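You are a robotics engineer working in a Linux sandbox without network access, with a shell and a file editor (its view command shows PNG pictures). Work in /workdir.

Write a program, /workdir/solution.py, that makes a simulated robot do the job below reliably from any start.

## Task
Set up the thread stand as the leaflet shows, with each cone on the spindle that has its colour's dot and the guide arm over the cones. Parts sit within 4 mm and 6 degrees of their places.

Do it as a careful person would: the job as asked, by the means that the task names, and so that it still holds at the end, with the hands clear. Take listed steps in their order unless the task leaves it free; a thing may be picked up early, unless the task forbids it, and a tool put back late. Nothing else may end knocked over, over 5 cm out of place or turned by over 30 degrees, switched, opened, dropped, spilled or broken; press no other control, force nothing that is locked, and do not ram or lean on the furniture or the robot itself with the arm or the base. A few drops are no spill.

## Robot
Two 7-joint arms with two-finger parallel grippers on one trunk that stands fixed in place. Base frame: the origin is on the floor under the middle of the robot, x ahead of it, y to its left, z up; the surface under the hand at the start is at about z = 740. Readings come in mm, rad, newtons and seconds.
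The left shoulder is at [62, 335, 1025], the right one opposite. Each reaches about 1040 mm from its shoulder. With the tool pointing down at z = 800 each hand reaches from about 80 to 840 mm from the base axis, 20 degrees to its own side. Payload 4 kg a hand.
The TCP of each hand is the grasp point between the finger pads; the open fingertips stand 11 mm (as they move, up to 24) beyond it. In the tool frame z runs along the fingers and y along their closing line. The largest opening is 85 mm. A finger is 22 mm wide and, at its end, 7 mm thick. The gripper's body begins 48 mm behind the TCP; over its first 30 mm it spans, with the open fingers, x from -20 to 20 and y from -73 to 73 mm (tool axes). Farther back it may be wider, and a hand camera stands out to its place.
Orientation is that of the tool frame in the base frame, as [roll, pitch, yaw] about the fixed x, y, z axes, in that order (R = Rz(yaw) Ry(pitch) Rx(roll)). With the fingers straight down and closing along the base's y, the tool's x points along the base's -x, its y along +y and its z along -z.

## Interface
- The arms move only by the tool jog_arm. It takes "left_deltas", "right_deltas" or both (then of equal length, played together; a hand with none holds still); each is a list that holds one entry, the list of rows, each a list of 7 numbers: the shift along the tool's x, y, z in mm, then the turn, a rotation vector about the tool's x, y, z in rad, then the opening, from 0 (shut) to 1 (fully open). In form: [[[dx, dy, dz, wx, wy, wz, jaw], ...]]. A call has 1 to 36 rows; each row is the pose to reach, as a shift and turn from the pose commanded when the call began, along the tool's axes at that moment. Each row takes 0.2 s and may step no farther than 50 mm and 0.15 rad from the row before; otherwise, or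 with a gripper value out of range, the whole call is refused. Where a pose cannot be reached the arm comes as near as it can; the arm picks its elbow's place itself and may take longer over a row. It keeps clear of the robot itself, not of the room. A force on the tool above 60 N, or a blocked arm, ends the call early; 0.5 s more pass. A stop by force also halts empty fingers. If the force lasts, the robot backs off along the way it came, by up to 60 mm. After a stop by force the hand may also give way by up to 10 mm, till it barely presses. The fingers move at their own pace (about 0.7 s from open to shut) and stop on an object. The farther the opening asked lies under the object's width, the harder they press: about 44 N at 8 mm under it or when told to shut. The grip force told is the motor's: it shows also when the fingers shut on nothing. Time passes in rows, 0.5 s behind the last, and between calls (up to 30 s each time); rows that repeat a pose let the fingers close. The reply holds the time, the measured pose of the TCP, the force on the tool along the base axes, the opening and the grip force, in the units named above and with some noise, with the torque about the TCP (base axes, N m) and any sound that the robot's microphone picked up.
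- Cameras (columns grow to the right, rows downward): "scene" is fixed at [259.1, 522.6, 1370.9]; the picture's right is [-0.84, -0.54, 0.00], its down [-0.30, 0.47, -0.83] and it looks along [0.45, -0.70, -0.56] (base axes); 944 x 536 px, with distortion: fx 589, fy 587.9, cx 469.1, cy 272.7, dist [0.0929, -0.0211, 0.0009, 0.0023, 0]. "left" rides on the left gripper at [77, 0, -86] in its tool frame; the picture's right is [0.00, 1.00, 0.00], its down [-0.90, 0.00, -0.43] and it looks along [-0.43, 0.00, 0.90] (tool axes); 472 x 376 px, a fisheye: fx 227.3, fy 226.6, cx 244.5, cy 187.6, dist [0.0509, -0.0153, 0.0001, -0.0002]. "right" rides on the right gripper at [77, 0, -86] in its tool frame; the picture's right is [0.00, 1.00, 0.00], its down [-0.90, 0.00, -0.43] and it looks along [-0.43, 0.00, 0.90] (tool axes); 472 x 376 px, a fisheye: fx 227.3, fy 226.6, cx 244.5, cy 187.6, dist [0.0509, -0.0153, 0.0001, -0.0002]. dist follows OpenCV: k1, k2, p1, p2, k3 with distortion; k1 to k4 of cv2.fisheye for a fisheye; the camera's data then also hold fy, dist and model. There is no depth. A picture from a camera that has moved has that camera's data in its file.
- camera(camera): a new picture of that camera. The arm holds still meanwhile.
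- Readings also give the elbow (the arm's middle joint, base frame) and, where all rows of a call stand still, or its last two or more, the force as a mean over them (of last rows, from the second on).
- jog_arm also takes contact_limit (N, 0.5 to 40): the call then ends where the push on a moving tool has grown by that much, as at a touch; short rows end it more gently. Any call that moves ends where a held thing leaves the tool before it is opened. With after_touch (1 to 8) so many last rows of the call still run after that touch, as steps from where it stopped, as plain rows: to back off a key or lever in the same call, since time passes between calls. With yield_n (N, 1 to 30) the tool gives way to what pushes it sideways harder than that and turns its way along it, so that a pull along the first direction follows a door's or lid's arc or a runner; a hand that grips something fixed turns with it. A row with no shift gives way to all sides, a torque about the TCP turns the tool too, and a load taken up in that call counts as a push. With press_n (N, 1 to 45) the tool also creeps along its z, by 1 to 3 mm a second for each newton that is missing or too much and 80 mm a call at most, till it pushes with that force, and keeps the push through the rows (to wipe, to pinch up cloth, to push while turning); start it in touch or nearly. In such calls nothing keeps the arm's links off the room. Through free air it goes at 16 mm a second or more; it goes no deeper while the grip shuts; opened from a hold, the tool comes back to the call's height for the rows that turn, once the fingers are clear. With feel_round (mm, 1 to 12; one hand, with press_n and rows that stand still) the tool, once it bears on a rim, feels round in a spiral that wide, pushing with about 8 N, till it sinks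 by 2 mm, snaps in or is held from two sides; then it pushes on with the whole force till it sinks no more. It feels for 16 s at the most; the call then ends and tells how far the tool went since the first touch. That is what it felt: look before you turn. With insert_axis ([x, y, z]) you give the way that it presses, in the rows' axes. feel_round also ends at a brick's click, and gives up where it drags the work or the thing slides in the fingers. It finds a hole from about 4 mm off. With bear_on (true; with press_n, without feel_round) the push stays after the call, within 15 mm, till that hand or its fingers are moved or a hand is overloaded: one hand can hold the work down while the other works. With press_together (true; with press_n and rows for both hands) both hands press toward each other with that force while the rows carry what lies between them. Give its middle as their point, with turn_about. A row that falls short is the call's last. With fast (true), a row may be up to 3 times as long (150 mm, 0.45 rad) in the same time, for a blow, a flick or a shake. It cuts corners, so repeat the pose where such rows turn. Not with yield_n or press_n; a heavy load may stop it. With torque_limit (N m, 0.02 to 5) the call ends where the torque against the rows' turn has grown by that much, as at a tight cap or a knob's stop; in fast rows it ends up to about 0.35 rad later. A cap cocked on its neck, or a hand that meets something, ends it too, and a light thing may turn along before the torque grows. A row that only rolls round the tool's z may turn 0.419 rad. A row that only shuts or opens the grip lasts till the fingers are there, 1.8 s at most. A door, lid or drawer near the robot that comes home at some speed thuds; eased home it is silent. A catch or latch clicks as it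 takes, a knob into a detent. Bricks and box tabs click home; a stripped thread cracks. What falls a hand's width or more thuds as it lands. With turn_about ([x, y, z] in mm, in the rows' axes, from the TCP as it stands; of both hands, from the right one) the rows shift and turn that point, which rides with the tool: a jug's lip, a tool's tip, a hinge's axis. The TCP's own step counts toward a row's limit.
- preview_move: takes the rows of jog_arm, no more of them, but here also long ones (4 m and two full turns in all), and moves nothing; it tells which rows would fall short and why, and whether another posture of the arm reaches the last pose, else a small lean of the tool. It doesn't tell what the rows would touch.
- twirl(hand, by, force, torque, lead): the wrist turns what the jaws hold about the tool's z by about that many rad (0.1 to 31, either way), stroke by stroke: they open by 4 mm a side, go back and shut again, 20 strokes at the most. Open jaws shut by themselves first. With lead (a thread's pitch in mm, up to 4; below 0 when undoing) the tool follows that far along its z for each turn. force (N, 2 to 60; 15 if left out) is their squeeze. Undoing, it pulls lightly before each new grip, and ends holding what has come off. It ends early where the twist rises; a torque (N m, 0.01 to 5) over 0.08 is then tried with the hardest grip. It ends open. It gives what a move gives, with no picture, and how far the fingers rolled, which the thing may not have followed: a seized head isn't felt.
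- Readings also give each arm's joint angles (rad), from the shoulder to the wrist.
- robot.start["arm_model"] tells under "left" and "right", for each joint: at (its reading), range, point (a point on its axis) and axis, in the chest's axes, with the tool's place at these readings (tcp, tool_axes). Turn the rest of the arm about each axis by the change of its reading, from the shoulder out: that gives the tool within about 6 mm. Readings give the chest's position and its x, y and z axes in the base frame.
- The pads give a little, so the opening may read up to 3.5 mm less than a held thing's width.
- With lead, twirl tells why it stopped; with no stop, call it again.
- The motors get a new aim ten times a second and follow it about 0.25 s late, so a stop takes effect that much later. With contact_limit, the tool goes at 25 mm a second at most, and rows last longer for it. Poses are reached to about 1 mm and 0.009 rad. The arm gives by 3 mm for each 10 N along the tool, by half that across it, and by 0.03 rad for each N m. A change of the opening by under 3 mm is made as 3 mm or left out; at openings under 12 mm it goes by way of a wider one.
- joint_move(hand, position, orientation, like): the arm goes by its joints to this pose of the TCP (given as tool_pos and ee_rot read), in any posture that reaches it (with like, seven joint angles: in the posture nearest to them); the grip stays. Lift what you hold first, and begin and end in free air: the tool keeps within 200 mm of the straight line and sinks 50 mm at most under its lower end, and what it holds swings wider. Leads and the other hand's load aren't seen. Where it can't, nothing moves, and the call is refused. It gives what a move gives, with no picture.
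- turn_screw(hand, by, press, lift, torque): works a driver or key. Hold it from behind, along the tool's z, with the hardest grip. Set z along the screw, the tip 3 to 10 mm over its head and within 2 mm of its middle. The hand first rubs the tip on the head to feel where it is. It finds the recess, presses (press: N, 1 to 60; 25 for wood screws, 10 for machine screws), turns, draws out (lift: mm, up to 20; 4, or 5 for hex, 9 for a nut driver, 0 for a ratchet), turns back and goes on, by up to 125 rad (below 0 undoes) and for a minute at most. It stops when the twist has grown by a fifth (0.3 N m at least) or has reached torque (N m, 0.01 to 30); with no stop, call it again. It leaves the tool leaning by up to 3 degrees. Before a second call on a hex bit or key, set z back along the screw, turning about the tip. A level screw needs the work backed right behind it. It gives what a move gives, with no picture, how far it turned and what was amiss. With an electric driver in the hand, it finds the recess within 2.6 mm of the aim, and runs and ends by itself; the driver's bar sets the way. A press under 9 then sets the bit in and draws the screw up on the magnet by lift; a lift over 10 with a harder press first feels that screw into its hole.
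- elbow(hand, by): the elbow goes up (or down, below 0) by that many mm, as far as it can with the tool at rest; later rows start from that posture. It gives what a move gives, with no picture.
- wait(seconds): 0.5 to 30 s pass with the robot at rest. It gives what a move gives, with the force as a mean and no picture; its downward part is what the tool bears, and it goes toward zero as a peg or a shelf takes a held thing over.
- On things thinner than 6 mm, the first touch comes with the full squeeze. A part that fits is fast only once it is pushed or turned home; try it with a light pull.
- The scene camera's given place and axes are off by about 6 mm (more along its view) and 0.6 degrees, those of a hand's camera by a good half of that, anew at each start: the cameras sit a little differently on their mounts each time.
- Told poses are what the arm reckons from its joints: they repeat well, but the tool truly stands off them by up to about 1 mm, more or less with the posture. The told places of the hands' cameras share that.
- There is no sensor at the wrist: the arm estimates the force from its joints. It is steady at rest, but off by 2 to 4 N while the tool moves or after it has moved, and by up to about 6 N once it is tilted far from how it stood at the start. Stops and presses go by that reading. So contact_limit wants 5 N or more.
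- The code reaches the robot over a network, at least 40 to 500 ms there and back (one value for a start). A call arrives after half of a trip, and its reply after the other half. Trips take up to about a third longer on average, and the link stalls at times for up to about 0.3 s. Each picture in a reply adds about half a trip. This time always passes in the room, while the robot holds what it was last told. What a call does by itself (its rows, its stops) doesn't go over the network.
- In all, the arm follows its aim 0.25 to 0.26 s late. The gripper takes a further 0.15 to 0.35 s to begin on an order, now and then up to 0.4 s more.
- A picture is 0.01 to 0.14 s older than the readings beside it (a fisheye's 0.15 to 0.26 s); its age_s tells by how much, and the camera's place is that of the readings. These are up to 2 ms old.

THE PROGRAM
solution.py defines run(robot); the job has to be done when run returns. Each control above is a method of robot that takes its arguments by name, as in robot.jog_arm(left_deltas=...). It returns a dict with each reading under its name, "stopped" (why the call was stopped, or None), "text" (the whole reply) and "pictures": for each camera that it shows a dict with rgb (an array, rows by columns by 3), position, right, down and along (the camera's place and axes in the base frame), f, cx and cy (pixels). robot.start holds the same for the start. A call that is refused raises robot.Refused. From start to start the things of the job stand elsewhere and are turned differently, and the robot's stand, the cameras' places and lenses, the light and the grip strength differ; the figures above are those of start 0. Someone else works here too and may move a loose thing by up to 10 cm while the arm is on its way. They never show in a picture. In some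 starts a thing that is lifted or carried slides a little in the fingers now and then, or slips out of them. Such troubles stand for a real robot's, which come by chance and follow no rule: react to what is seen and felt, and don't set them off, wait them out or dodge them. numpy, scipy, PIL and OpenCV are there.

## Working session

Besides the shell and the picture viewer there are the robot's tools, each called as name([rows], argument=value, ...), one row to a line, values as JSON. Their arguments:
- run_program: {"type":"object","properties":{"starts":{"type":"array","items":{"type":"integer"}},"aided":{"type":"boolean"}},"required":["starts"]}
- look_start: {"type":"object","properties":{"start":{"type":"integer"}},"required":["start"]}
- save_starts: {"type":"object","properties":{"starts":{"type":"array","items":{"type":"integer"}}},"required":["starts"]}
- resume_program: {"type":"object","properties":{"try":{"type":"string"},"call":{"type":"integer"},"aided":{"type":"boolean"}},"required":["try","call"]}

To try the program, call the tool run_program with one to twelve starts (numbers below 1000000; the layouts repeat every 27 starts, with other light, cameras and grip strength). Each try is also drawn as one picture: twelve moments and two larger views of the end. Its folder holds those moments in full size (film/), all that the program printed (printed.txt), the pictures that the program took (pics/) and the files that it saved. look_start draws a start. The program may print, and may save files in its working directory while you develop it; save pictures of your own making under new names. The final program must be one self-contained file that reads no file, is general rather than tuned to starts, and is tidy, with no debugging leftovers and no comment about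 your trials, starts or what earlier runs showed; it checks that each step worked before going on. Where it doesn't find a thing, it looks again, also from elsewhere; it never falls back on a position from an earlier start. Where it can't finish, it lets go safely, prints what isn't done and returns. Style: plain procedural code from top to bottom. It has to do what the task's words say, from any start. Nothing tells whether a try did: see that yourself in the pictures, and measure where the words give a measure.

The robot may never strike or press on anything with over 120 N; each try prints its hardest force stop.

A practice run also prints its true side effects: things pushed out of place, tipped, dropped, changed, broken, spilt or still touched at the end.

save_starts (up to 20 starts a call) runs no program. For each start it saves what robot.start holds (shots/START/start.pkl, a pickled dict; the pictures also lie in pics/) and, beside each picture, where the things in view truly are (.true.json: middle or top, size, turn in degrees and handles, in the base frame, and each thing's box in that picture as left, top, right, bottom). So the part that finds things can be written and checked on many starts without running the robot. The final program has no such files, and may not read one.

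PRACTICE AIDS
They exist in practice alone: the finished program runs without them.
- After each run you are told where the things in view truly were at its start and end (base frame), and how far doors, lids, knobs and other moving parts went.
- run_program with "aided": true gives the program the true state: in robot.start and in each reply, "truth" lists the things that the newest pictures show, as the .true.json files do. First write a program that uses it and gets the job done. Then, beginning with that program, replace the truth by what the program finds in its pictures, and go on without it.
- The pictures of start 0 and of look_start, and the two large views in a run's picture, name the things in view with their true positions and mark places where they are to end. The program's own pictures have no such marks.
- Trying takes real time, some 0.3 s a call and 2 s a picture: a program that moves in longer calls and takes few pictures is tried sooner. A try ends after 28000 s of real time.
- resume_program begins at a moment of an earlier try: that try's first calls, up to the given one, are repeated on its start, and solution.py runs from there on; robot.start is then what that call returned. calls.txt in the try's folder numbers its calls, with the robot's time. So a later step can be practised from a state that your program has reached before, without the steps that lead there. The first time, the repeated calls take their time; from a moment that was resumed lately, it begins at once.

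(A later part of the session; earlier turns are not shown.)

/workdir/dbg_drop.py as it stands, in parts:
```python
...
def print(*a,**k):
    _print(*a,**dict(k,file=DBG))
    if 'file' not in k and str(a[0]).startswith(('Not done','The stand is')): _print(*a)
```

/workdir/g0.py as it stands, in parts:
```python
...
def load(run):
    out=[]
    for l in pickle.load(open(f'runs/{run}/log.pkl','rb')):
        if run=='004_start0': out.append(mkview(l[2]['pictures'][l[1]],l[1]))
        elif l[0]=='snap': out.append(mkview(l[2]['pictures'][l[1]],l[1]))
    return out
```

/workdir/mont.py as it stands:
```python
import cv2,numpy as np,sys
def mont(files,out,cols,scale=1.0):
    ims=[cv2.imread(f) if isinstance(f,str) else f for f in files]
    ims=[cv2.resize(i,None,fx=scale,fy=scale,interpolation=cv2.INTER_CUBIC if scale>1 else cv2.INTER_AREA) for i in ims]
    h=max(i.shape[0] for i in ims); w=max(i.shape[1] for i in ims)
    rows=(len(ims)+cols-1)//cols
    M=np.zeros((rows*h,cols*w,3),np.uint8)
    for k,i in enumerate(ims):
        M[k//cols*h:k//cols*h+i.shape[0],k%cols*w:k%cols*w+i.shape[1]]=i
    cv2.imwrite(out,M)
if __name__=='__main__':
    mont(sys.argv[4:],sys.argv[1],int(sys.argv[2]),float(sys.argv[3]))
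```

```bash
cd /workdir; cat p5_plan.py
```

```text
# ---------------------------------------------------------------- choosing grasps

ROUND = ("dish", "holder", "cone")
PAD_HALF = 11.0
CAP_DEPTH = 23.0

# For each kind: the height of its origin when it is seated, and how far above that it comes free.
SEATS = {
    "dish": (PLATE_TOP, 70.0),
    "holder": (PLATE_TOP + 4.0, 66.0),
    "cone": (PLATE_TOP + 4.0, 66.0),
    "mast": (PLATE_TOP + MAST_HALF, 30.0),
    "guide": (PLATE_TOP + 2 * MAST_HALF - CAP_DEPTH, CAP_DEPTH),
}

# For each kind: its width where it is taken, and how far along its axis that place is.
GRIPS = {"dish": (58.0, 1.5), "holder": (31.0, 20.0), "cone": (43.0, 68.0), "mast": (12.0, 55.0), "guide": (22.0, 11.5)}

# The turns that leave each kind as good as it was.
SYMMETRIES = {kind: [spin("z", yaw) for yaw in range(0, 360, 15)] for kind in ROUND}
SYMMETRIES["mast"] = [spin("z", yaw) @ spin("x", flip) for yaw in range(0, 360, 90) for flip in (0, 180)]
SYMMETRIES["guide"] = [np.eye(3)]


def seat_of(kind, slot):
    """Where a part belongs on the stand."""
    stand = WORLD["stand"]
    place = [SPINDLE_X[slot], SPINDLE_Y] if kind in ROUND else [0.0, SOCKET_Y]
    seat = make_thing(kind, to_world(stand, place + [SEATS[kind][0]]), stand["R"])
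    masts = [t for t in WORLD["placed"] if t["kind"] == "mast"]
    if kind == "guide" and masts:
        seat["R"] = nearest_turn(masts[0], seat)
        seat["p"] = masts[0]["p"] + seat["R"][:, 2] * (MAST_HALF - CAP_DEPTH)
    return dict(seat, slot=slot, tone=WORLD["dots"][slot] if kind == "cone" else "plain")


def nearest_turn(goal, thing):
    """Of the ways to stand like the goal, the one that is nearest to how a thing stands."""
    if goal["kind"] in ROUND:
        across = np.cross(thing["R"][:, 2], goal["R"][:, 2])
        return turned(across / (np.linalg.norm(across) + 1e-9) * angle_between(thing["R"][:, 2], goal["R"][:, 2])) @ thing["R"]
    return max((goal["R"] @ turn for turn in SYMMETRIES[goal["kind"]]), key=lambda R: np.trace(R.T @ thing["R"]))


def lowest_of(thing):
    return min(to_world(thing, body)[:, 2].min() for body in thing["shape"]["bodies"])


def highest_of(thing):
    return max(to_world(thing, body)[:, 2].max() for body in thing["shape"]["bodies"])


def lies(thing):
    return abs(thing["R"][2, 2]) < 0.7


def yaw_of(thing):
    """The heading of a lying thing's axis or of the guide's bar; 0 for a round thing that stands."""
    line = thing["R"][:, 0] if thing["kind"] == "guide" else thing["R"][:, 2] if lies(thing) else [1.0, 0.0]
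    return float(np.degrees(np.arctan2(line[1], line[0])))


def way_to_take(spot, width, turn, lean, inset, drop, cost):
    """A grasp at a spot of a thing, with the heading turned from the thing's own.

    The lowest corner of the fingertips lies by inset behind the spot and by drop below it.
    """
    return {"spot": spot, "width": width, "turn": turn, "lean": lean, "inset": inset, "drop": drop, "cost": cost}


def ways_to_take(thing, anyhow=False):
    """The ways to take a resting thing; with anyhow, also those that only serve to lay it elsewhere."""
    kind, ways = thing["kind"], []
    width, along = GRIPS[kind]
    if kind == "guide":
        spots = [([0.0, 0.0, along], width, range(0, 360, 90), 0.0)]
        if anyhow:
            spots += [([0.0, -32.0, 1.5], 12.0, (90, 270), 1.0)]
            spots += [([x, BAR_Y, 1.5], 16.0, (0, 180), 1.0 + abs(x) / 60) for x in (-70.0, -35.0, 35.0, 70.0)]
        for (spot, width, turns, cost), lean in itertools.product(spots, (-40, -30, -20, -10, 0, 10, 20, 27, 34, 41, 48)):
            ways += [way_to_take(spot, width, turn, lean, PAD_HALF - 0.2 * abs(lean), 0.0, cost + ((lean - 8) / 35) ** 2) for turn in turns]
    elif lies(thing):
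        places = (along, 82.0) + (68.0, 40.0, 20.0, 0.0, -30.0) * anyhow if kind == "mast" else (along + (4.0 if kind == "holder" else -8.0),)
        for place, turn, lean in itertools.product(places, (0, 180), (0, 15, 25, 35, 45, 55)):
            spot = [0.0, 0.0, -place if kind == "mast" and turn == 0 else place]
            drop = min(12.0, to_world(thing, spot)[2] - lowest_of(thing) - 1.5, 4.5 if kind == "mast" else 12.0)
            cost = (lean / 45) ** 2 + abs(place) / 100 if anyhow else ((lean - 42) / 20) ** 2 + abs(place - places[0]) / 25
            ways.append(way_to_take(spot, width, turn, lean, 0.0, drop, cost))
    else:
        for turn, lean in itertools.product(range(0, 360, 15), (0, 10, 18, 26, 33, 40)):
            inset = PAD_HALF - (0.2 if kind == "dish" else 0.1) * lean
            drop = 0.0 if kind == "dish" else inset * np.tan(np.radians(lean))
            ways.append(way_to_take([0.0, 0.0, along], width, turn, lean, inset, drop, (lean / 35) ** 2))
    return ways


def grasp_pose(hand, thing, way):
    """The tool pose that takes a resting thing in a given way."""
    heading, side = yaw_of(thing) + way["turn"], 1.0 if way["lean"] >= 0 else -1.0
    corner = to_world(thing, way["spot"]) - side * way["inset"] * spin("z", heading)[:, 0] - way["drop"] * UP
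    R = tool_axes(heading, way["lean"])
    return pose_for(hand, corner - R @ [-side * PAD_HALF, 0.0, finger_tip(way["width"])], R)


def rough_plans(thing, goal, anyhow=False):
    """The ways to take a thing and bring it to a goal, the easiest for the arm first."""
    kind, plans = thing["kind"], []
    rise = UP * (SEATS[kind][1] + (45.0 if kind == "mast" else 25.0))
    for hand in HANDS:
        strains = {}
        for index, way in enumerate(ways_to_take(thing, anyhow)):
            take = grasp_pose(hand, thing, way)
            cost = way["cost"] + max(strain(hand, take["p"] + shift, take["R"]) for shift in (0.0, 60.0 * UP))
            load = hold_of(take, thing)
            for turn in SYMMETRIES[kind] if cost < 9 else []:
                leave = tool_for(hand, load, goal["p"], goal["R"] @ turn)
                if leave["R"][2, 2] > -0.25 or abs(leave["R"][2, 1]) > 0.3:
                    continue
                key = (hand, way["width"], *np.round(leave["R"][:, [0, 2]].ravel(), 2), *np.round(leave["p"] / 4))
                if key not in strains:
                    strains[key] = max(strain(hand, leave["p"] + shift, leave["R"]) for shift in (0.0, rise))
                    strains[key] += 1.5 * sum((k, h) == (kind, hand) and np.trace(R.T @ leave["R"]) > 2.85 for k, h, R in WORLD["failed"])
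                total = cost + strains[key] + abs(leave["heading"] - take["heading"]) / 300
                if total < 12:
                    plans.append({"cost": total, "hand": hand, "way": way, "take": take, "leave": leave, "load": load, "keys": ((hand, index), key)})
    return sorted(plans, key=lambda plan: plan["cost"])


def tightness(pose, width, part, obstacles, rises):
    """The cost of coming down round a part among obstacles, and the opening to do it with."""
    options = [(np.inf, 0.0)]
    for slack, extra in ((16.0, 0.0), (9.0, 1.0)):
        bodies = [dict(shifted(pose, UP * rise), shape=hand_shape(width + slack)) for rise in rises]
        if lowest_of(bodies[0]) < TABLE + 1.0 or gap_to(bodies[0], [part], 3.0) < 1.0:
            continue
        room = min(clearance(body, obstacles, 14.0) for body in bodies)
        if room >= 2.5:
            options.append((extra + ((14.0 - room) / 6) ** 2, width + slack))
        if room > 9:
            break
    return min(options)


def blind_spot(pose, goal):
    """Whether the cones hide the socket from a hand that brings the mast to it."""
    if goal["kind"] != "mast" or "slot" not in goal:
        return False
    eye, mouth = to_world(pose, CAMERA_AT) + 35.0 * UP, to_world(WORLD["stand"], [[0.0, SOCKET_Y, SOCKET_TOP]])
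    return any(hidden_by(part, eye, mouth, 0.0)[0] for part in WORLD["placed"])


def make_plans(thing, goal, count=6, anyhow=False):
    """The best few ways to take a thing and bring it to a goal without touching anything else."""
    obstacles = [t for t in things_about() if t is not thing and t is not thing.get("was")]
    known, plans = {}, []
    for plan in rough_plans(thing, goal, anyhow):
        if len(plans) >= count and plan["cost"] > plans[count - 1]["cost"]:
            break
        (start, end), width = plan["keys"], plan["way"]["width"]
        if start not in known:
            known[start] = tightness(plan["take"], width, thing, obstacles, (0.0, 30.0))
        if known[start][0] < np.inf and end not in known:
            known[end] = tightness(plan["leave"], width, carried(plan["leave"], plan["load"]), obstacles, (0.0, 30.0, 60.0))
        if known[start][0] < np.inf and known[end][0] < np.inf:
            cost = plan["cost"] + known[start][0] + known[end][0] + 2.0 * blind_spot(plan["leave"], goal)
            plans.append(dict(plan, cost=cost, opening=known[start][1], release=known[end][1], thing=thing, goal=goal))
            plans.sort(key=lambda plan: plan["cost"])
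    return plans[:count]


def free_spots(thing, count=4):
    """The roomiest places on the table within easy reach, not counting one thing."""
    free = WORLD["bare"].astype(np.uint8)
    for other in [t for t in things_about() if t is not thing]:
        for body in other["shape"]["bodies"]:
            cells = (to_world(other, body)[:, 1::-1] - [MAP_Y[0], MAP_X[0]]) / CELL
            cv2.fillConvexPoly(free, cv2.convexHull(cells.round().astype(np.int32)), 0)
    room = np.minimum(cv2.distanceTransform(free, cv2.DIST_L2, 5) * CELL, thing["shape"]["radius"] + 60.0)
    merit = room - 0.15 * np.hypot(MAP_X[:, None] - 520.0, 0.4 * MAP_Y[None])
    spots = []
    for _ in range(count):
        i, j = np.unravel_index(merit.argmax(), merit.shape)
        spots.append(np.array([MAP_X[i], MAP_Y[j]]))
        merit[np.hypot(MAP_X[:, None] - MAP_X[i], MAP_Y[None] - MAP_Y[j]) < 130] = -np.inf
    return spots


def relay_plans(thing, goal):
    """Ways to lay a thing down elsewhere, so that it can be taken from there to a goal."""
    kind, options = thing["kind"], []
    obstacles = [t for t in things_about() if t is not thing]
    middle = thing["shape"]["skin"].min(0) / 2 + thing["shape"]["skin"].max(0) / 2
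    for spot, (tilt, height, _, yaws) in itertools.product(free_spots(thing), RESTS[kind]):
        for yaw in range(0, 360, 30) if len(yaws) > 1 else yaws:
            R = spin("z", yaw) @ tilt
            between = dict(thing, p=np.r_[spot - (R @ middle)[:2], TABLE + height], R=R, was=thing)
            if clearance(between, obstacles) > 20:
                legs = [rough_plans(between, goal), rough_plans(thing, between, True)]
                if all(legs):
                    options.append((legs[0][0]["cost"] + legs[1][0]["cost"], between))
    plans = []
    for _, between in sorted(options, key=lambda option: option[0])[:6]:
        for onward in make_plans(between, goal, 1):
            plans += [dict(plan, cost=plan["cost"] + onward["cost"] + 4.0) for plan in make_plans(thing, between, 2, True)]
    return plans


def drag_plans(thing):
    """Ways to draw the lying mast clear of its neighbours, with the shut fingers on top of it."""
    obstacles, plans = [t for t in things_about() if t is not thing], []
    shifts = [spin("z", heading) @ [55.0, 0.0, 0.0] for heading in range(0, 360, 15)]
    shift = max(shifts, key=lambda s: sum(clearance(dict(thing, p=thing["p"] + k * s), obstacles, 90.0) for k in (0.3, 0.6, 1.0)))
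    for hand, place, turn, lean in itertools.product(HANDS, (0.0, -35.0, 35.0), range(0, 360, 30), (-20, -10, 0, 10, 20)):
        way = way_to_take([0.0, 0.0, place], 0.0, turn, lean, 0.0 if lean else PAD_HALF, -6.0, abs(lean) / 15 + abs(place) / 20)
        pose = grasp_pose(hand, thing, way)
        cost = way["cost"] + max(strain(hand, pose["p"] + s, pose["R"]) for s in (0.0, shift))
        if cost < 8:
            room = min(clearance(dict(shifted(pose, s), shape=hand_shape(0.0)), obstacles, 14.0) for s in (0.0, shift, 30.0 * UP))
            if room > 2.5:
                cost += ((14.0 - room) / 6) ** 2
                plans.append({"cost": cost, "hand": hand, "way": way, "take": pose, "thing": thing, "opening": 0.0, "shift": shift})
    return plans
```

```bash
cd /workdir; cat p6_steps.py
```

```text
# ---------------------------------------------------------------- taking a part


def look(robot, hand):
    """A picture that is trusted as it is, after a check that the loose things in it are still there."""
    view = photograph(robot, hand)
    view["slack"] = FIXED
    drop_vanished(view, things_about() + hand_and_load(hand)[1:])
    return view


def locate(robot, hand, thing):
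    """Brings the pose of a resting thing up to date from a close picture."""
    count = len(WORLD["loose"])
    view = look(robot, hand)
    if len(WORLD["loose"]) < count:
        raise Trouble("something has been moved")
    [seen] = best_fit([dict(thing, slack=SEEN_ON_TABLE, was=thing)], [view], things_about())
    print("   locate", thing["kind"], seen["p"] - thing["p"], round(seen["fit"], 2), seen["shown"], len(WORLD["spy"].log) - 1, file=DBG)  # dbg
    if seen["fit"] < 0.4 or seen["shown"] < 20:
        lose(thing)
        raise Trouble(f"the {thing['kind']} is not where it was")
    thing.update(p=np.r_[seen["p"][:2], thing["p"][2]], R=spin("z", turn_of(seen["R"] @ thing["R"].T)[2]) @ thing["R"])


def pose_above(plan):
    """Where the hand waits over a thing, with its fingertips clear of it."""
    tips = lowest_of(dict(plan["take"], shape=hand_shape(plan["opening"])))
    return shifted(plan["take"], UP * max(highest_of(plan["thing"]) + 22.0 - tips, 30.0))


def still_holds(hand):
    load = ARMS[hand]["load"]
    return load is not None and measured(hand)["gap"] > load["gap"] - 6.0


def insist_on_hold(hand):
    if not still_holds(hand):
        raise Trouble("the held thing left the tool")


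def load_guess(hand, swing=0.0):
    """The load as a thing to be fitted: it may have slid between the pads, or swung about them."""
    now = measured(hand)
    held, pads = carried(now, ARMS[hand]["load"]), to_world(now, [0.0, 0.0, finger_tip(now["gap"]) - 8.0])
    turn = turned(swing * now["R"][:, 1])
    pivot = {"p": pads, "R": spin("z", now["heading"])}
    return dict(held, p=pads + turn @ (held["p"] - pads), R=turn @ held["R"], slack=SEEN_IN_HAND, pivot=pivot)


def note_hold(hand, held):
    seen, load = hold_of(measured(hand), held), ARMS[hand]["load"]
    print("   hold", seen["p"] - load["p"], turn_of(seen["R"] @ load["R"].T), round(held["fit"], 2), held["shown"], measured(hand)["gap"], len(WORLD["spy"].log) - 1, file=DBG)  # dbg
    load.update(p=seen["p"], R=seen["R"])


def see_load(robot, hand):
    """Takes a picture and learns from it how the load sits in the fingers."""
    view, best = look(robot, hand), None
    insist_on_hold(hand)
    for swing in (0.0, 6.0, -6.0, 14.0, -14.0):
        [held] = best_fit([load_guess(hand, swing)], [view], things_about())
        if best is None or held["fit"] > best["fit"] + 0.06:
            best = held
        if best["fit"] > 0.75:
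            break
    if best["fit"] < 0.5:
        raise Trouble(f"the {best['kind']} has shifted in the fingers")
    note_hold(hand, best)
    return view


def come_down(robot, plan, short):
    """Goes over a thing, looks at it, and lowers the hand to some mm short of where it takes it."""
    hand, thing, arm = plan["hand"], plan["thing"], ARMS[plan["hand"]]
    travel(robot, hand, pose_above(plan), plan["opening"], margin=25.0)
    locate(robot, hand, thing)
    pose = grasp_pose(hand, thing, plan["way"])
    if np.linalg.norm(pose["p"] - plan["take"]["p"]) > 8.0:
        raise Trouble(f"the {thing['kind']} has been moved a little")
    over = shifted(pose, UP * (arm["p"][2] - pose["p"][2]))
    path = sweep(arm, over, 4.0, 1.5, False) + sweep(over, shifted(pose, short * UP), 5.0, ease=False)
    insist(follow(robot, hand, path, rest=2, contact_limit=7.0))


def take(robot, plan):
    """Picks a thing up from where it rests and learns how it sits in the fingers."""
    hand, thing = plan["hand"], plan["thing"]
    arm, width = ARMS[hand], plan["way"]["width"]
    come_down(robot, plan, 4.0)
    locate(robot, hand, thing)
    pose, now = grasp_pose(hand, thing, plan["way"]), measured(hand)
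    if np.linalg.norm((pose["p"] - now["p"])[:2]) > 6.0:
        raise Trouble(f"the {thing['kind']} has been moved a little")
    goal = dict(pose, p=arm["p"] + pose["p"] - now["p"])
    insist(follow(robot, hand, sweep(arm, goal, 2.0, 1.0, False), contact_limit=7.0))
    insist(set_opening(robot, hand, max(width - 14.0, 0.0)))
    now = measured(hand)
    print("   gap", now["gap"], WORLD["reply"][hand + "_gripper_force"], now["p"] - pose["p"], WORLD["reply"][hand + "_contact_force"], file=DBG)  # dbg
    lose(thing)
    if not width - 6.0 < now["gap"] < width + 6.0:
        raise Trouble(f"the fingers did not close on the {thing['kind']}")
    load, planned = hold_of(now, thing), hold_of(pose, thing)
    arm["load"] = dict(planned, p=np.r_[load["p"][0], planned["p"][1], load["p"][2]], gap=now["gap"], home=pose)
    insist(nudge(robot, hand, 12.0 * UP, rest=2, step=6.0))
    see_load(robot, hand)


def draw_up(robot, hand, height):
    arm = ARMS[hand]
    path = joined([arm] + bowed(hand, sweep(arm, shifted(arm, UP * height), 20.0), 0.0))
    if height > 80.0 and not keeps_apart(hand, [arm] + path, measured(hand)["gap"], None):
        return draw_up(robot, hand, height - 20.0)
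    return follow(robot, hand, path, rest=2)


def let_go(robot, hand, opening):
    """Opens the fingers and draws the hand up clear of what it held, whose pose it returns."""
    arm = ARMS[hand]
    thing = carried(measured(hand), arm["load"])
    del thing["was"]
    arm["load"], WORLD["lost_at"] = None, thing["p"]
    set_opening(robot, hand, opening)
    tops = [highest_of(t) for t in things_about() + [thing] if np.linalg.norm((t["p"] - thing["p"])[:2]) < 30]
    tips = lowest_of(dict(measured(hand), shape=hand_shape(opening)))
    draw_up(robot, hand, max(max(tops) + 25.0 - tips, 30.0))
    return thing


def put_down(robot, hand, pose, opening):
    """Sets the load down on the table, with the tool at about a pose. Returns how it then rests."""
    arm = ARMS[hand]
    pose = shifted(pose, UP * (TABLE - lowest_of(carried(pose, arm["load"]))))
    travel(robot, hand, shifted(pose, 25.0 * UP), margin=15.0)
    nudge(robot, hand, -26.0 * UP, rest=2, step=2.5, contact_limit=6.0)
    insist_on_hold(hand)
    return let_go(robot, hand, opening)


def relay(robot, plan):
    """Lays the held part down at a better place and finds it there."""
    left = put_down(robot, plan["hand"], plan["leave"], plan["release"])
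    left.update(p=np.r_[left["p"][:2], plan["goal"]["p"][2]], R=nearest_turn(plan["goal"], left))
    WORLD["loose"].append(left)
    locate(robot, plan["hand"], left)


def drag(robot, plan):
    """Presses the shut fingers on a thing and draws it over the table."""
    hand = plan["hand"]
    come_down(robot, plan, 3.0)
    down = (ARMS[hand]["R"].T @ -UP).tolist()
    nudge(robot, hand, -6.0 * UP, step=1.5, contact_limit=6.0)
    follow(robot, hand, [shifted(ARMS[hand], 0.0)] * 3 + sweep(ARMS[hand], shifted(ARMS[hand], plan["shift"]), 4.0), press_n=8.0, insert_axis=down)
    lose(plan["thing"])
    draw_up(robot, hand, 60.0)


# ---------------------------------------------------------------- checking the stand

ORDER = ["dish"] * 3 + ["holder"] * 3 + ["cone"] * 3 + ["mast", "guide"]
VIEWING_TURNS = itertools.cycle([(50, -50), (0, 95, -95), (25, -70), (70, -25)])


def parts_to_go():
    """The kinds that the stand still lacks, in the leaflet's order."""
    kinds = list(ORDER)
    for part in WORLD["placed"]:
        kinds.remove(part["kind"])
    return kinds


def free_seats(kind):
    taken = [part["slot"] for part in WORLD["placed"] if part["kind"] == kind]
    return [seat_of(kind, slot) for slot in (1, 0, 2)[: ORDER.count(kind)] if slot not in taken]


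def stand_guess():
    """The stand, level on the table, as a thing to be fitted."""
    stand = WORLD["stand"]
    level = spin("z", np.degrees(np.arctan2(stand["R"][1, 0], stand["R"][0, 0])))
    return dict(stand, p=np.r_[stand["p"][:2], TABLE], R=level, slack=SEEN_STAND, was=stand)


def part_guess(part):
    """A part on its seat as a thing to be fitted. The mast may lean in its socket."""
    seat = seat_of(part["kind"], part["slot"])
    guess = dict(part, p=seat["p"], R=nearest_turn(seat, part), slack=SEEN_ON_STAND, was=part)
    if part["kind"] == "mast":
        guess.update(slack=SEEN_IN_SOCKET, pivot=dict(seat, p=seat["p"] - 85.0 * UP))
    return guess


def move_stand(seen):
    """Gives the stand, and the parts on it, the pose in which it was seen."""
    stand = WORLD["stand"]
    print("   stand", seen["p"] - stand["p"], turn_of(seen["R"] @ stand["R"].T)[2].round(2), round(seen["fit"], 2), seen["shown"], file=DBG)  # dbg
    for part in WORLD["placed"] + WORLD["unsure"]:
        part.update(p=to_world(seen, to_local(stand, part["p"])), R=seen["R"] @ stand["R"].T @ part["R"])
    stand.update(p=seen["p"], R=seen["R"])


def see_stand(views, blockers=()):
    """Fits the stand to some views. Returns False if they show that it is not in its place."""
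    [seen] = best_fit([stand_guess()], views, things_about() + list(blockers))
    if seen["fit"] > 0.6 and seen["shown"] > 70:
        move_stand(seen)
    return seen["fit"] > 0.6 or seen["shown"] < 25


def holder_shows(holder, views):
    """Whether a light holder covers its dark dish; None if the views can't tell."""
    spots = to_world(holder, lathe([(10, 0), (16, 0), (22, 1), (27.5, 7)], sides=24))
    blockers = [part for part in WORLD["placed"] if part["slot"] != holder["slot"]]
    covered, bare = [], []
    for view in views:
        seen = spots[in_sight(view, spots, blockers)]
        light = pick(view["maps"]["light"], project(view, seen))
        covered.extend(light[hidden_by(holder, view["p"], seen, -2.0)])
        bare.extend(light[~hidden_by(holder, view["p"], seen, 2.0)])
    return bool(np.median(covered) > 1.4 * np.median(bare)) if min(len(covered), len(bare)) > 8 else None


def socket_is_dark(views):
    """Whether the views look into the empty socket."""
    blockers = [part for part in WORLD["placed"] if part["kind"] != "mast"]
    spots = [to_world(WORLD["stand"], lathe([(radius, SOCKET_TOP)], 0.0, SOCKET_Y, 8)) for radius in (3.0, 10.5)]
    hole, rim = (tone_at(views, "light", points, blockers) for points in spots)
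    return hole < 0.52 * rim


def is_seated(part, views):
    """Whether the views show a part on its seat; None if they can't tell."""
    if part["kind"] == "holder":
        return holder_shows(part, views)
    guess = part_guess(part)
    [seen] = best_fit([guess], views, things_about())
    print("   seen", part["kind"], to_local(WORLD["stand"], seen["p"]), turn_of(WORLD["stand"]["R"].T @ nearest_turn(seen, WORLD["stand"])), round(seen["fit"], 2), seen["shown"], len(WORLD["spy"].log) - 1, file=DBG)  # dbg
    if seen["shown"] < 40:
        return None
    if part["kind"] == "cone":
        others = [t for t in things_about() if t is not part]
        thread = tone_at(views, part["tone"], to_world(part, lathe([(16, 50), (15, 80)], sides=8)), others)
        print("   tone", thread, file=DBG)  # dbg
        if thread < 0.4:
            return False
    if part["kind"] == "mast" and socket_is_dark(views):
        return False
    if seen["fit"] < 0.55 or np.linalg.norm(seen["p"] - guess["p"]) > 6.0:
        return False
    if part["kind"] not in ROUND:
        part.update(p=seen["p"], R=seen["R"])
    return True


def view_stand(robot):
    """Pictures of the stand, each time from other sides, and its place, from the whole table if need be."""
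    stand = WORLD["stand"]
    views = views_of(robot, stand["p"], next(VIEWING_TURNS), 330.0 if len(parts_to_go()) < 3 else 260.0)
    if not (views and see_stand(views)):
        views += sweep_table(robot)
        for found in find("stand", "plain", views, WORLD["loose"]):
            ways = (found["R"], found["R"] @ spin("z", 180))
            move_stand(dict(found, R=max(ways, key=lambda R: np.trace(R.T @ stand["R"]))))
        if not see_stand(views):
            raise Trouble("the stand is not to be seen")
    return views


def topmost_parts():
    """The placed parts that nothing covers, or may cover."""
    tops = {(part["kind"] in ROUND, part["slot"]): part for part in WORLD["placed"] + WORLD["unsure"]}
    return [part for part in WORLD["placed"] if any(part is top for top in tops.values())]


def inspect_stand(robot):
    """Brings the list of placed parts up to date. A part is struck off only if a second look agrees."""
    views = view_stand(robot)
    for seat in WORLD["unsure"]:
        if any((kind, tone) == (seat["kind"], seat["tone"]) for kind, tone, _ in missed_parts()) and is_seated(seat, views):
            print(f"The missed {seat['kind']} is on its seat.")
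            WORLD.update(placed=WORLD["placed"] + [seat], unsure=[])
    absent = [part for part in topmost_parts() if is_seated(part, views) is False]
    if absent:
        views = view_stand(robot)
    for part in absent:
        if not is_seated(part, views):
            print(f"A {part['kind']} is not on its seat.")
            lose(part)
            WORLD["unsure"].append(part)
    WORLD["in_doubt"] = False


# ---------------------------------------------------------------- putting a part on the stand


def height_over(hand, seat):
    insist_on_hold(hand)
    return (carried(measured(hand), ARMS[hand]["load"])["p"] - seat["p"])[2]


def views_from_side(robot, hand, seat):
    """Pictures by the other hand of the place where a held mast or guide meets its seat."""
    mouth = to_world(WORLD["stand"], [0.0, SOCKET_Y, SOCKET_TOP if seat["kind"] == "mast" else PLATE_TOP + 2 * MAST_HALF])
    points = mouth + np.outer((0, 15, 40, 70) if seat["kind"] == "mast" else (12, -5, -35, -80), UP)
    blockers = [measured(hand)] + [part for part in WORLD["placed"] if part["kind"] == "cone"]
    views, known = [], [ARMS[hand]["heading"]]
    for _ in range(2):
        view = look_across(robot, other_hand(hand), points, blockers, known)
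        insist_on_hold(hand)
        if view is None:
            break
        views.append(dict(view, slack=SIDE_VIEW_SLACK))
        way = mouth - view["p"]
        known += [np.degrees(np.arctan2(way[1], way[0]))] * 2
    return views


def see_together(hand, views):
    """Fits the held part, the stand and the mast on it to pictures from several sides."""
    masts = [part for part in WORLD["placed"] if part["kind"] == "mast"]
    held, stand, *seen = best_fit([load_guess(hand), stand_guess()] + [part_guess(mast) for mast in masts], views, things_about())
    print("   together", len(views), [round(t["fit"], 2) for t in (held, stand, *seen)], [(t["p"] - t["was"]["p"]).round(1) for t in seen], [v["p"].round() for v in views], file=DBG)  # dbg
    if min(thing["fit"] for thing in (held, stand, *seen)) > 0.45:
        note_hold(hand, held)
        move_stand(stand)
        for mast, fitted in zip(masts, seen):
            mast.update(p=fitted["p"], R=fitted["R"])


def line_up(robot, hand, seat):
    """Looks at the held part and the stand together and brings the one straight over the other."""
    kind, load = seat["kind"], ARMS[hand]["load"]
    for count in range(3):
        views = views_from_side(robot, hand, seat) if count and kind not in ROUND else []
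        views.append(see_load(robot, hand))
        if not see_stand(views[-1:], hand_and_load(hand)[1:]):
            WORLD["in_doubt"] = True
            raise Trouble("the stand is not where it was")
        if len(views) > 1:
            see_together(hand, views)
        seat, now = seat_of(kind, seat["slot"]), measured(hand)
        height = SEATS[kind][1] + (4.0 if len(views) > 1 else 7.0)
        pose = tool_for(hand, load, seat["p"] + height * seat["R"][:, 2], nearest_turn(seat, carried(now, load)))
        error = max(np.linalg.norm((pose["p"] - now["p"])[:2]), np.linalg.norm(turn_of(pose["R"] @ now["R"].T)))
        mouth = to_local(pose, to_world(carried(pose, load), [0, 0, 0]) - (kind == "mast") * MAST_HALF * UP)
        settle_at(robot, hand, pose, mouth)
        print("   lined", round(error, 2), to_world(pose, mouth) - to_world(measured(hand), mouth), turn_of(pose["R"] @ measured(hand)["R"].T), file=DBG)  # dbg
        if error < 3.0 if kind in ROUND else count and error < 8.0:
            break
    return seat


def lower_onto(robot, hand, seat, force):
    """Lowers the load toward its seat, slowly where it may touch, till it meets a force."""
    arm, gone, poses = ARMS[hand], 0.0, []
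    depth = height_over(hand, seat) - {"dish": 2.0, "holder": 0.5, "cone": 0.0, "mast": -3.0, "guide": -7.0}[seat["kind"]]
    while gone < depth:
        gone = min(gone + (2.0 if gone < 18.0 or gone > depth - 10.0 else 5.0), depth)
        poses.append(shifted(arm, -gone * seat["R"][:, 2]))
    follow(robot, hand, poses, rest=2, contact_limit=force)
    print("   lowered", height_over(hand, seat).round(2), WORLD["reply"][hand + "_contact_force"], file=DBG)  # dbg


def feel_for_hole(robot, hand, seat):
    """Rubs the load round on the rim that it has met, till it sinks in."""
    down = ARMS[hand]["R"].T @ -seat["R"][:, 2]
    follow(robot, hand, [shifted(ARMS[hand], 0.0)], rest=0, press_n=8.0, feel_round=4.0, insert_axis=down.tolist())
    ARMS[hand]["p"] = measured(hand)["p"]
    print("   felt", seat["kind"], height_over(hand, seat).round(1), len(WORLD["spy"].log) - 1)  # dbg


def put_on(robot, plan):
    """Puts the held part on its seat and checks that it is there."""
    hand, kind = plan["hand"], plan["thing"]["kind"]
    load, seat, entry = ARMS[hand]["load"], seat_of(kind, plan["goal"]["slot"]), SEATS[kind][1]
    travel(robot, hand, tool_for(hand, load, seat["p"] + (entry + 9.0) * UP, nearest_turn(seat, carried(plan["leave"], load))), margin=15.0)
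    for _ in range(3):
        seat = line_up(robot, hand, seat)
        lower_onto(robot, hand, seat, 7.0)
        if kind != "guide" and abs(height_over(hand, seat) - entry) < 7.0:
            feel_for_hole(robot, hand, seat)
        if 3.5 < height_over(hand, seat) < entry - 7.0:
            lower_onto(robot, hand, seat, 12.0)
        if kind == "guide" and height_over(hand, seat) < -5.0:
            WORLD["in_doubt"] = True
            raise Trouble("the guide finds no mast to rest on")
        if height_over(hand, seat) < 7.0:
            break
        print("   touched at", round(height_over(hand, seat), 1), len(WORLD["spy"].log))  # dbg
        insist(nudge(robot, hand, UP * (entry + 12.0 - height_over(hand, seat)), rest=2, step=10.0))
    else:
        WORLD["in_doubt"] = True
        raise Trouble(f"the {kind} does not go on")
    left = let_go(robot, hand, plan["release"])
    part = dict(seat, R=nearest_turn(seat, left))
    WORLD["placed"].append(part)
    WORLD["lost_at"] = None
    views = [look(robot, hand)]
    WORLD["in_doubt"] = not (see_stand(views) and is_seated(part, views))
    if WORLD["in_doubt"]: print("   doubt", kind, len(WORLD["spy"].log))  # dbg
    make_room(robot, hand)


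# ---------------------------------------------------------------- the job


def whole_path(plan, bow):
    """The poses of a plan, from where the hand is now. None if there is no clear way."""
    hand, thing = plan["hand"], plan["thing"]
    above, lifted = pose_above(plan), shifted(plan["take"], 12.0 * UP)
    over = shifted(plan["leave"], UP * (SEATS[thing["kind"]][1] + 9.0 if "slot" in plan["goal"] else 25.0))
    others = [t for t in obstacles_for(hand) if t is not thing]
    there = route(hand, ARMS[hand], above, plan["opening"], None, obstacles_for(hand), 25.0, bow)
    onward = there and route(hand, lifted, over, plan["way"]["width"], plan["load"], others, 15.0, bow)
    return onward and there + sweep(above, plan["take"]) + onward + sweep(over, plan["leave"])


def can_do(robot, plan):
    paths = (whole_path(plan, bow) for bow in BOWS[:2])
    return any(path and feasible(robot, plan["hand"], path) for path in paths)


def first_feasible(robot, plans):
    """The best plan that the arm can carry out, with the other hand taken out of its way."""
    for rank, plan in enumerate(sorted(plans, key=lambda plan: plan["cost"])[:10]):
        make_room(robot, plan["hand"])
        if can_do(robot, plan) or rank == 0 and park(robot, plan["hand"]) and can_do(robot, plan):
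            return plan
    return None


def install_next(robot, kind):
    """Brings one more part of a kind to its place, or to where it can be taken for that."""
    things = [thing for thing in WORLD["loose"] if thing["kind"] == kind]
    jobs = [(thing, seat) for thing in things for seat in [s for s in free_seats(kind) if s["tone"] == thing["tone"]][:1]]
    plans = [plan for thing, seat in jobs for plan in make_plans(thing, seat)]
    plan = first_feasible(robot, [plan for plan in plans if plan["cost"] < 7.0])
    if plan is None:
        plans = [plan for plan in plans if plan["cost"] >= 7.0]
        plan = first_feasible(robot, plans + [plan for thing, seat in jobs for plan in relay_plans(thing, seat)])
    if plan is None and kind == "mast":
        for plan in sorted(drag_plans(things[0]), key=lambda plan: plan["cost"])[:1]:
            make_room(robot, plan["hand"])
            drag(robot, plan)
            raise Trouble("the mast had to be drawn clear first")
    if plan is None:
        raise Trouble(f"there is no way to bring a {kind} to its place")
    print(kind, plan["thing"]["p"], plan["hand"], round(plan["cost"], 1), round(plan["take"]["heading"]), round(plan["leave"]["heading"]), plan["way"]["lean"], plan["way"]["spot"], "slot" in plan["goal"], len(WORLD["spy"].log), file=DBG)  # dbg
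    take(robot, plan)
    WORLD["failed"].append((kind, plan["hand"], plan["leave"]["R"]))
    (put_on if "slot" in plan["goal"] else relay)(robot, plan)
    WORLD["failed"].pop()


def leave_load(robot, hand):
    """Puts the load back where it was taken, else on a free spot, else lowers it till it rests."""
    load = ARMS[hand]["load"]
    attempt(make_room, robot, hand)
    for spot in [load["thing"]["p"][:2]] + free_spots(load["thing"]):
        pose = pose_for(hand, load["home"]["p"] + np.r_[spot - load["thing"]["p"][:2], 0.0], load["home"]["R"])
        if still_holds(hand) and strain(hand, pose["p"], pose["R"]) < 15.0:
            attempt(put_down, robot, hand, pose, load["gap"] + 14.0)
    if still_holds(hand):
        height = lowest_of(carried(measured(hand), load)) - TABLE
        nudge(robot, hand, -(height + 2.0) * UP, step=5.0, contact_limit=6.0)


def free_hand(robot, hand):
    """After a setback: sets down what a hand still holds, opens it and draws it up."""
    arm = ARMS[hand]
    if still_holds(hand):
        leave_load(robot, hand)
    if arm["load"]:
        gone = carried(measured(hand), arm["load"])
        under = [seat for seat in free_seats(gone["kind"]) if np.linalg.norm((seat["p"] - gone["p"])[:2]) < 45.0]
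        WORLD.update(lost_at=gone["p"], unsure=under, in_doubt=bool(under))
        arm["load"] = None
    gap = measured(hand)["gap"]
    if arm["opening"] < gap - 3.0:
        set_opening(robot, hand, min(gap + 10.0, 85.0))
    if arm["p"][2] < TABLE + 280.0:
        draw_up(robot, hand, min(TABLE + 290.0 - arm["p"][2], 120.0))


def next_step(robot):
    """Does the next thing that the job needs. Returns whether the job is done."""
    if WORLD["heights"] is None:
        survey(robot)
    if WORLD["in_doubt"] or not parts_to_go():
        inspect_stand(robot)
    if not parts_to_go():
        return True
    kind = parts_to_go()[0]
    if missed_parts() and (WORLD["lost_at"] is not None or not any(t["kind"] == kind for t in WORLD["loose"])):
        search(robot)
    if not missed_parts():
        WORLD.update(unsure=[], lost_at=None)
    if not any(t["kind"] == kind for t in WORLD["loose"]):
        WORLD.update(unsure=free_seats(kind), in_doubt=True)
        raise Trouble(f"no {kind} is to be seen")
    install_next(robot, kind)
    return False


def attempt(action, robot, *arguments):
    """Runs an action and returns what it returns, or None after telling what went wrong."""
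    try:
        return action(robot, *arguments)
    except (Trouble, robot.Refused) as trouble:
        print("Setback:", trouble)
        print("   at", len(WORLD["spy"].log), "placed", len(WORLD["placed"]))  # dbg
        return None


def run(robot):
    wake_up(robot)
    setbacks, most, done = 0, 0, False
    while not done and setbacks < 6:
        done = attempt(next_step, robot)
        if done is None:
            setbacks += 1
            for hand in HANDS:
                attempt(free_hand, robot, hand)
        if len(WORLD["placed"]) > most:
            setbacks, most = 0, len(WORLD["placed"])
    for hand in HANDS:
        attempt(make_room, robot, hand)
    print("The stand is set up." if done else "Not done: " + ", ".join(parts_to_go() or ["the last check"]))
```

```bash
cd /workdir; ls runs/014_start50; cat rp.py; cat dbg_drop.py; cat dbg.py; cat showlog.py
```

```text
calls.txt
detail.txt
film
film.png
log.pkl
pics
printed.txt
solution.py
# offline replay of a logged try
import pickle,json,time,glob,sys,os
os.chdir('/workdir')
for _f in sorted(glob.glob('/workdir/p[1-9]_*.py')): exec(compile(open(_f).read(),_f,'exec'))
np.set_printoptions(precision=2,suppress=True,linewidth=170)
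from mont import mont
class _D:
    def write(self,t): sys.stdout.write(t)
DBG=_D()
class End(BaseException): pass
class Replay:
    class Refused(Exception): pass
    def __init__(self,run,upto=10**9):
        self.start,self.log=pickle.load(open(f'runs/{run}/log.pkl','rb')); self.i=0; self.upto=min(upto,len(self.log))
    def __getattr__(self,name):
        def call(**kw):
            if self.i>=self.upto: raise End('end of log')
            n,k,r=self.log[self.i]
            if n!=name: raise End(f'diverged at {self.i}: {n} logged, {name} asked')
            self.i+=1
            if isinstance(r,str): raise self.Refused(r)
            return r
        return call
def overlay(v,things,blockers=(),s=2,mask=False):
    im=np.clip(v['image'],0,255)[:,:,::-1].astype(np.uint8)
    im=cv2.resize(im,None,fx=s,fy=s,interpolation=cv2.INTER_CUBIC)
    if mask:
        cs,_=cv2.findContours(cv2.resize(v['free'],None,fx=s,fy=s).round().astype(np.uint8),cv2.RETR_LIST,cv2.CHAIN_APPROX_NONE); cv2.drawContours(im,cs,-1,(255,255,0),1)
    for t in things:
        for w,c in (('outline',(255,0,0)),('marks',(0,0,255))):
            for p in edges_in_view(v,t,w,list(things)+list(blockers))[1]:
                x,y=((p+.5)*s-.5).round().astype(int); cv2.circle(im,(int(x),int(y)),0 if s<3 else 1,c,-1)
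    return im
def truth(s):
    th={}
    for c in ['scene','left','right']:
        for t in json.load(open(f'shots/{s}/pics/000_{c}.true.json'))['things']: th[(t['name'],tuple(t['centre']))]=t
    return list(th.values())
def reset():
    for h in HANDS: MOUNTS[h]=np.zeros(6)
_logs={}
def logof(run):
    if run not in _logs: _logs[run]=pickle.load(open(f'runs/{run}/log.pkl','rb'))
    return _logs[run]
def restore(run):
    i,W,A,M,views=pickle.load(open(f'v/cache_{run}.pkl','rb')); WORLD.update(W); ARMS.update(A); MOUNTS.update(M)
    for t in things_about(): t['shape']=SHAPES[t['kind']]
    return views
def viewat(run,i):
    st,log=logof(run); h=log[i][1]['camera']
    WORLD['reply']=next((l[2] for l in log[:i][::-1] if isinstance(l[2],dict) and 'left_tool_pos' in l[2]),st)
    v=make_view(log[i][2]['pictures'][h],h,measured(h),[measured(other_hand(h))]); v['slack']=FIXED; return v
def cached(run):
    import io,contextlib
    if not os.path.exists(f'v/cache_{run}.pkl'):
        reset(); rb=Replay(run)
        class S: log=[]
        WORLD['spy']=S; wake_up(rb)
        with contextlib.redirect_stdout(io.StringIO()): views=survey(rb)
        pickle.dump((rb.i,{k:v for k,v in WORLD.items() if k!='spy'},ARMS,MOUNTS,views),open(f'v/cache_{run}.pkl','wb'))
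    class S: log=[]
    WORLD['spy']=S
    return restore(run)
def cached(run):
    """survey from the logged pictures alone"""
    class S: log=[]
    if not os.path.exists(f'v/cache2_{run}.pkl'):
        reset(); st,log=logof(run); rb=Replay(run); wake_up(rb)
        first=next(i for i,l in enumerate(log) if 'contact_limit' in l[1])
        idx=[i for i in range(first) if log[i][0]=='camera'][:-1][:18]
        views=[make_view(st['pictures'][h],h,measured(h),[measured(other_hand(h))]) for h in HANDS]+[viewat(run,i) for i in idx]
        for v in views: v['slack']=MOUNT_SLACK
        stand=find('stand','plain',views[:12])[0]
        for v in views: del v['slack']
        refine([stand],views,reaches=(12,8,5,3),calibrate=True); WORLD['stand']=stand
        find_parts(views); refine(things_about(),views,calibrate=True); map_table(views)
        tones=dot_tones(stand,views,WORLD['loose']); WORLD['dots']=[COLOURS[k] for k in max(itertools.permutations(range(3)),key=lambda o:tones[range(3),o].sum())]
        for h in HANDS: ARMS[h].update(park_pose(h))
        pickle.dump((first,{k:v for k,v in WORLD.items() if k!='spy'},ARMS,MOUNTS,None),open(f'v/cache2_{run}.pkl','wb'))
    i,W,A,M,views=pickle.load(open(f'v/cache2_{run}.pkl','rb')); WORLD.update(W); ARMS.update(A); MOUNTS.update(M)
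    for t in things_about(): t['shape']=SHAPES[t['kind']]
    WORLD['spy']=S
# practice only: open the fingers in mid carry, to try the recovery
import random
_rng=random.Random(); _travel=travel; _follow=follow; _armed=[False]; _count={}
def travel(robot,hand,goal,opening=None,margin=20.0):
    load=ARMS[hand]['load']
    if load and sys._getframe(1).f_code.co_name=='put_on':
        k=len(WORLD['placed']); _count[k]=_count.get(k,0)+1
        _armed[0]=_count[k]<=2 and _rng.random()<DROP[load['thing']['kind']]*(1 if _count[k]==1 else 0.3)
    try: return _travel(robot,hand,goal,opening,margin)
    finally: _armed[0]=False
def follow(robot,hand,poses,opening=None,rest=1,**options):
    if not _armed[0]: return _follow(robot,hand,poses,opening,rest,**options)
    _armed[0]=False; arm=ARMS[hand]; k=min(_rng.randint(3,ROWS),len(poses)-5); batch=poses[:k+4]
    rows=rows_for(hand,batch,arm['opening'])
    for r in rows[k:]: r[6]=min((arm['load']['gap']+20)/85,1)
    WORLD['reply']=robot.jog_arm(**{hand+'_deltas':[rows]}); arm.update({x:batch[-1][x] for x in ('p','R','heading')})
    set_opening(robot,hand,arm['opening']); print('DROP',arm['load']['thing']['kind'],len(WORLD['spy'].log),k,arm['p'],file=DBG)
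    return 'drop'
import sys
_print=print
def print(*a,**k):
    _print(*a,**dict(k,file=DBG))
    if 'file' not in k and str(a[0]).startswith(('Not done','The stand is')): _print(*a)


# ---- development wrapper
import pickle, time, traceback
_run = run
DBG = open('detail.txt', 'w', buffering=1)
class _Spy:
    def __init__(self, robot):
        self.robot, self.start, self.Refused, self.log = robot, robot.start, robot.Refused, []
    def __getattr__(self, name):
        def call(**kw):
            t0 = time.time()
            try: r = getattr(self.robot, name)(**kw)
            except self.Refused as e:
                self.log.append((name, kw, 'REFUSED '+str(e))); print('REFUSED', name, e); raise
            self.log.append((name, kw, dict(r, wall=(t0, time.time()))))
            if name != 'preview_move' and r.get('stopped'): print('  [%d] stop:' % (len(self.log)-1), r['stopped'].split(': ',1)[-1][:40], file=DBG)
            if name == 'preview_move' and 'every row' not in r['text']: print('  [%d] preview:' % (len(self.log)-1), r['text'][:110], file=DBG)
            if 'heard' in r['text']: print('  [%d]' % (len(self.log)-1), [l for l in r['text'].split('\n') if 'heard' in l])
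            return r
        return call
def run(robot):
    np.set_printoptions(precision=2, suppress=True, linewidth=200)
    spy = _Spy(robot); WORLD['spy'] = spy
    try: _run(spy)
    finally: pickle.dump((dict(robot.start), spy.log), open('log.pkl', 'wb'))
    
import pickle,sys,numpy as np
np.set_printoptions(precision=2,suppress=True,linewidth=200)
st,log=pickle.load(open(f'runs/{sys.argv[1]}/log.pkl','rb'))
a,b=int(sys.argv[2]),int(sys.argv[3])
if a==0:
    for h in ('left','right'): print(h,st[h+'_tool_pos'],st[h+'_joint angles'])
for i,(n,kw,r) in list(enumerate(log))[a:b+1]:
    if isinstance(r,str): print(i,n,r); continue
    if n=='camera': print(i,n,kw); continue
    h='left' if ('left_deltas' in kw or kw.get('hand')=='left') else 'right'
    rows=kw.get(h+'_deltas',[[[0]*7]])[0]
    o={k:v for k,v in kw.items() if 'deltas' not in k}
    if n=='preview_move': print(i,n,h,r['text'][:150].replace('\n',' ')); continue
    print(i,n,h,len(rows),np.array(rows[-1]),o,'| t',r.get('time_s'),np.array(r[h+'_tool_pos']),'F',np.array(r[h+'_contact_force']),'gap',r[h+'_finger_gap'],r['stopped'] and r['stopped'][:60], np.array(r[h+'_joint angles']) if len(sys.argv)>4 else '')
    if len(sys.argv)>5: print(r['text'])
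```

```bash
cd /workdir; for s in 50 51 52 53 54 55 56 58 60 62; do echo "== $s"; grep -h "DROP" runs/014_start$s/detail.txt | cut -c1-100; grep -v "^   at\|^   found" runs/014_start$s/printed.txt | cut -c1-110 | head -14; done
```

```text
== 50
DROP dish 79 6 [631.47  68.7  880.82]
DROP dish 103 8 [632.17  92.49 879.49]
DROP dish 185 8 [513.05  95.31 900.45]
Not done: dish, holder, holder, holder, cone, cone, cone, mast, guide
== 51
DROP dish 78 3 [ 423.37 -138.18  880.1 ]
DROP dish 106 7 [615.32  97.28 879.91]
DROP dish 194 4 [ 468.99 -143.19  880.39]
Not done: dish, holder, holder, holder, cone, cone, cone, mast, guide
== 52
DROP dish 95 4 [561.94 118.65 880.13]
DROP dish 142 8 [557.25 -32.31 878.8 ]
DROP holder 186 8 [573.31  59.9  901.  ]
DROP holder 237 4 [692.76 267.07 901.36]
Not done: holder, cone, cone, cone, mast, guide
== 53
DROP dish 91 6 [ 605.55 -172.21  879.26]
DROP dish 122 3 [555.4  129.38 880.81]
DROP dish 166 9 [563.96 -68.29 880.03]
Not done: dish, holder, holder, holder, cone, cone, cone, mast, guide
== 54
DROP dish 79 9 [ 660.74 -180.27  879.53]
Not done: dish, dish, dish, holder, holder, holder, cone, cone, cone, mast, guide
== 55
DROP dish 98 6 [561.98  84.   879.99]
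Not done: dish, holder, holder, holder, cone, cone, cone, mast, guide
== 56
DROP dish 97 3 [792.43 365.62 880.5 ]
DROP dish 138 6 [742.25 276.96 881.31]
DROP dish 161 5 [715.84 214.82 879.65]
DROP holder 211 8 [710.6  116.34 902.48]
DROP holder 304 8 [556.47  85.73 900.86]
Not done: holder, cone, cone, cone, mast, guide
== 58
DROP dish 77 7 [628.52 134.12 880.15]
DROP dish 123 7 [570.08 199.37 880.19]
Not done: dish, holder, holder, holder, cone, cone, cone, mast, guide
== 60
DROP dish 98 5 [489.13  85.89 879.67]
DROP dish 125 8 [605.83 -12.66 879.36]
DROP holder 207 9 [659.21 -38.29 901.72]
DROP holder 238 3 [606.87 -15.1  899.56]
DROP holder 282 4 [723.84 214.47 900.13]
DROP holder 324 9 [582.62  19.43 891.78]
DROP cone 369 8 [ 684.53 -226.27  936.22]
DROP mast 470 8 [ 558.27 -103.83 1071.66]
DROP mast 497 4 [ 565.98 -102.37 1022.4 ]
The stand is set up.
== 62
DROP dish 77 5 [685.64 -26.74 880.87]
DROP dish 120 7 [750.74 -80.53 880.02]
DROP dish 193 8 [589.42 113.92 879.7 ]
DROP dish 320 6 [626.45 -67.22 880.55]
DROP holder 381 8 [726.8  -58.62 901.6 ]
DROP holder 424 9 [614.22 -88.93 901.28]
DROP cone 512 7 [ 610.25 -120.6   946.86]
DROP cone 663 3 [ 581.73 -224.51  914.98]
Not done: cone, mast, guide
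```

```bash
cd /workdir; ls runs/014_start50/film | head -20; cat mont.py; python3 - <<'E'
import pickle,numpy as np
for s in (50,51,52,53,54,55,56,58,62):
    st,log=pickle.load(open(f'runs/014_start{s}/log.pkl','rb'))
    last={}
    tr=[l[2] for l in log if isinstance(l[2],dict) and l[2].get('truth')]
    print(s,len(log),len(tr))
    if s==50: print(tr[-1]['truth'][:3])
E
```

```text
00_0s.png
01_42s.png
02_67s.png
03_111s.png
04_166s.png
05_238s.png
06_302s.png
07_425s.png
08_529s.png
09_734s.png
10_863s.png
11_966s.png
import cv2,numpy as np,sys
def mont(files,out,cols,scale=1.0):
    ims=[cv2.imread(f) if isinstance(f,str) else f for f in files]
    ims=[cv2.resize(i,None,fx=scale,fy=scale,interpolation=cv2.INTER_CUBIC if scale>1 else cv2.INTER_AREA) for i in ims]
    h=max(i.shape[0] for i in ims); w=max(i.shape[1] for i in ims)
    rows=(len(ims)+cols-1)//cols
    M=np.zeros((rows*h,cols*w,3),np.uint8)
    for k,i in enumerate(ims):
        M[k//cols*h:k//cols*h+i.shape[0],k%cols*w:k%cols*w+i.shape[1]]=i
    cv2.imwrite(out,M)
if __name__=='__main__':
    mont(sys.argv[4:],sys.argv[1],int(sys.argv[2]),float(sys.argv[3]))
50 553 553
[{'name': 'stand base', 'centre': [639.0, 35.0, 784.0], 'size': [256.0, 132.0, 88.0], 'yaw': -5.0, 'tilt': 0, 'foot_top_z': [740.0, 828.0]}, {'name': 'cone dish', 'centre': [472.0, 174.0, 756.0], 'size': [58.0, 58.0, 11.0], 'yaw': 77.0, 'tilt': 21, 'foot_top_z': [736.0, 775.0]}, {'name': 'cone holder', 'centre': [740.0, 202.0, 761.0], 'size': [35.0, 33.0, 42.0], 'yaw': 13.0, 'tilt': 0, 'foot_top_z': [740.0, 782.0]}]
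51 562 562
52 607 607
53 540 540
54 567 567
55 475 475
56 740 740
58 488 488
62 676 676
```

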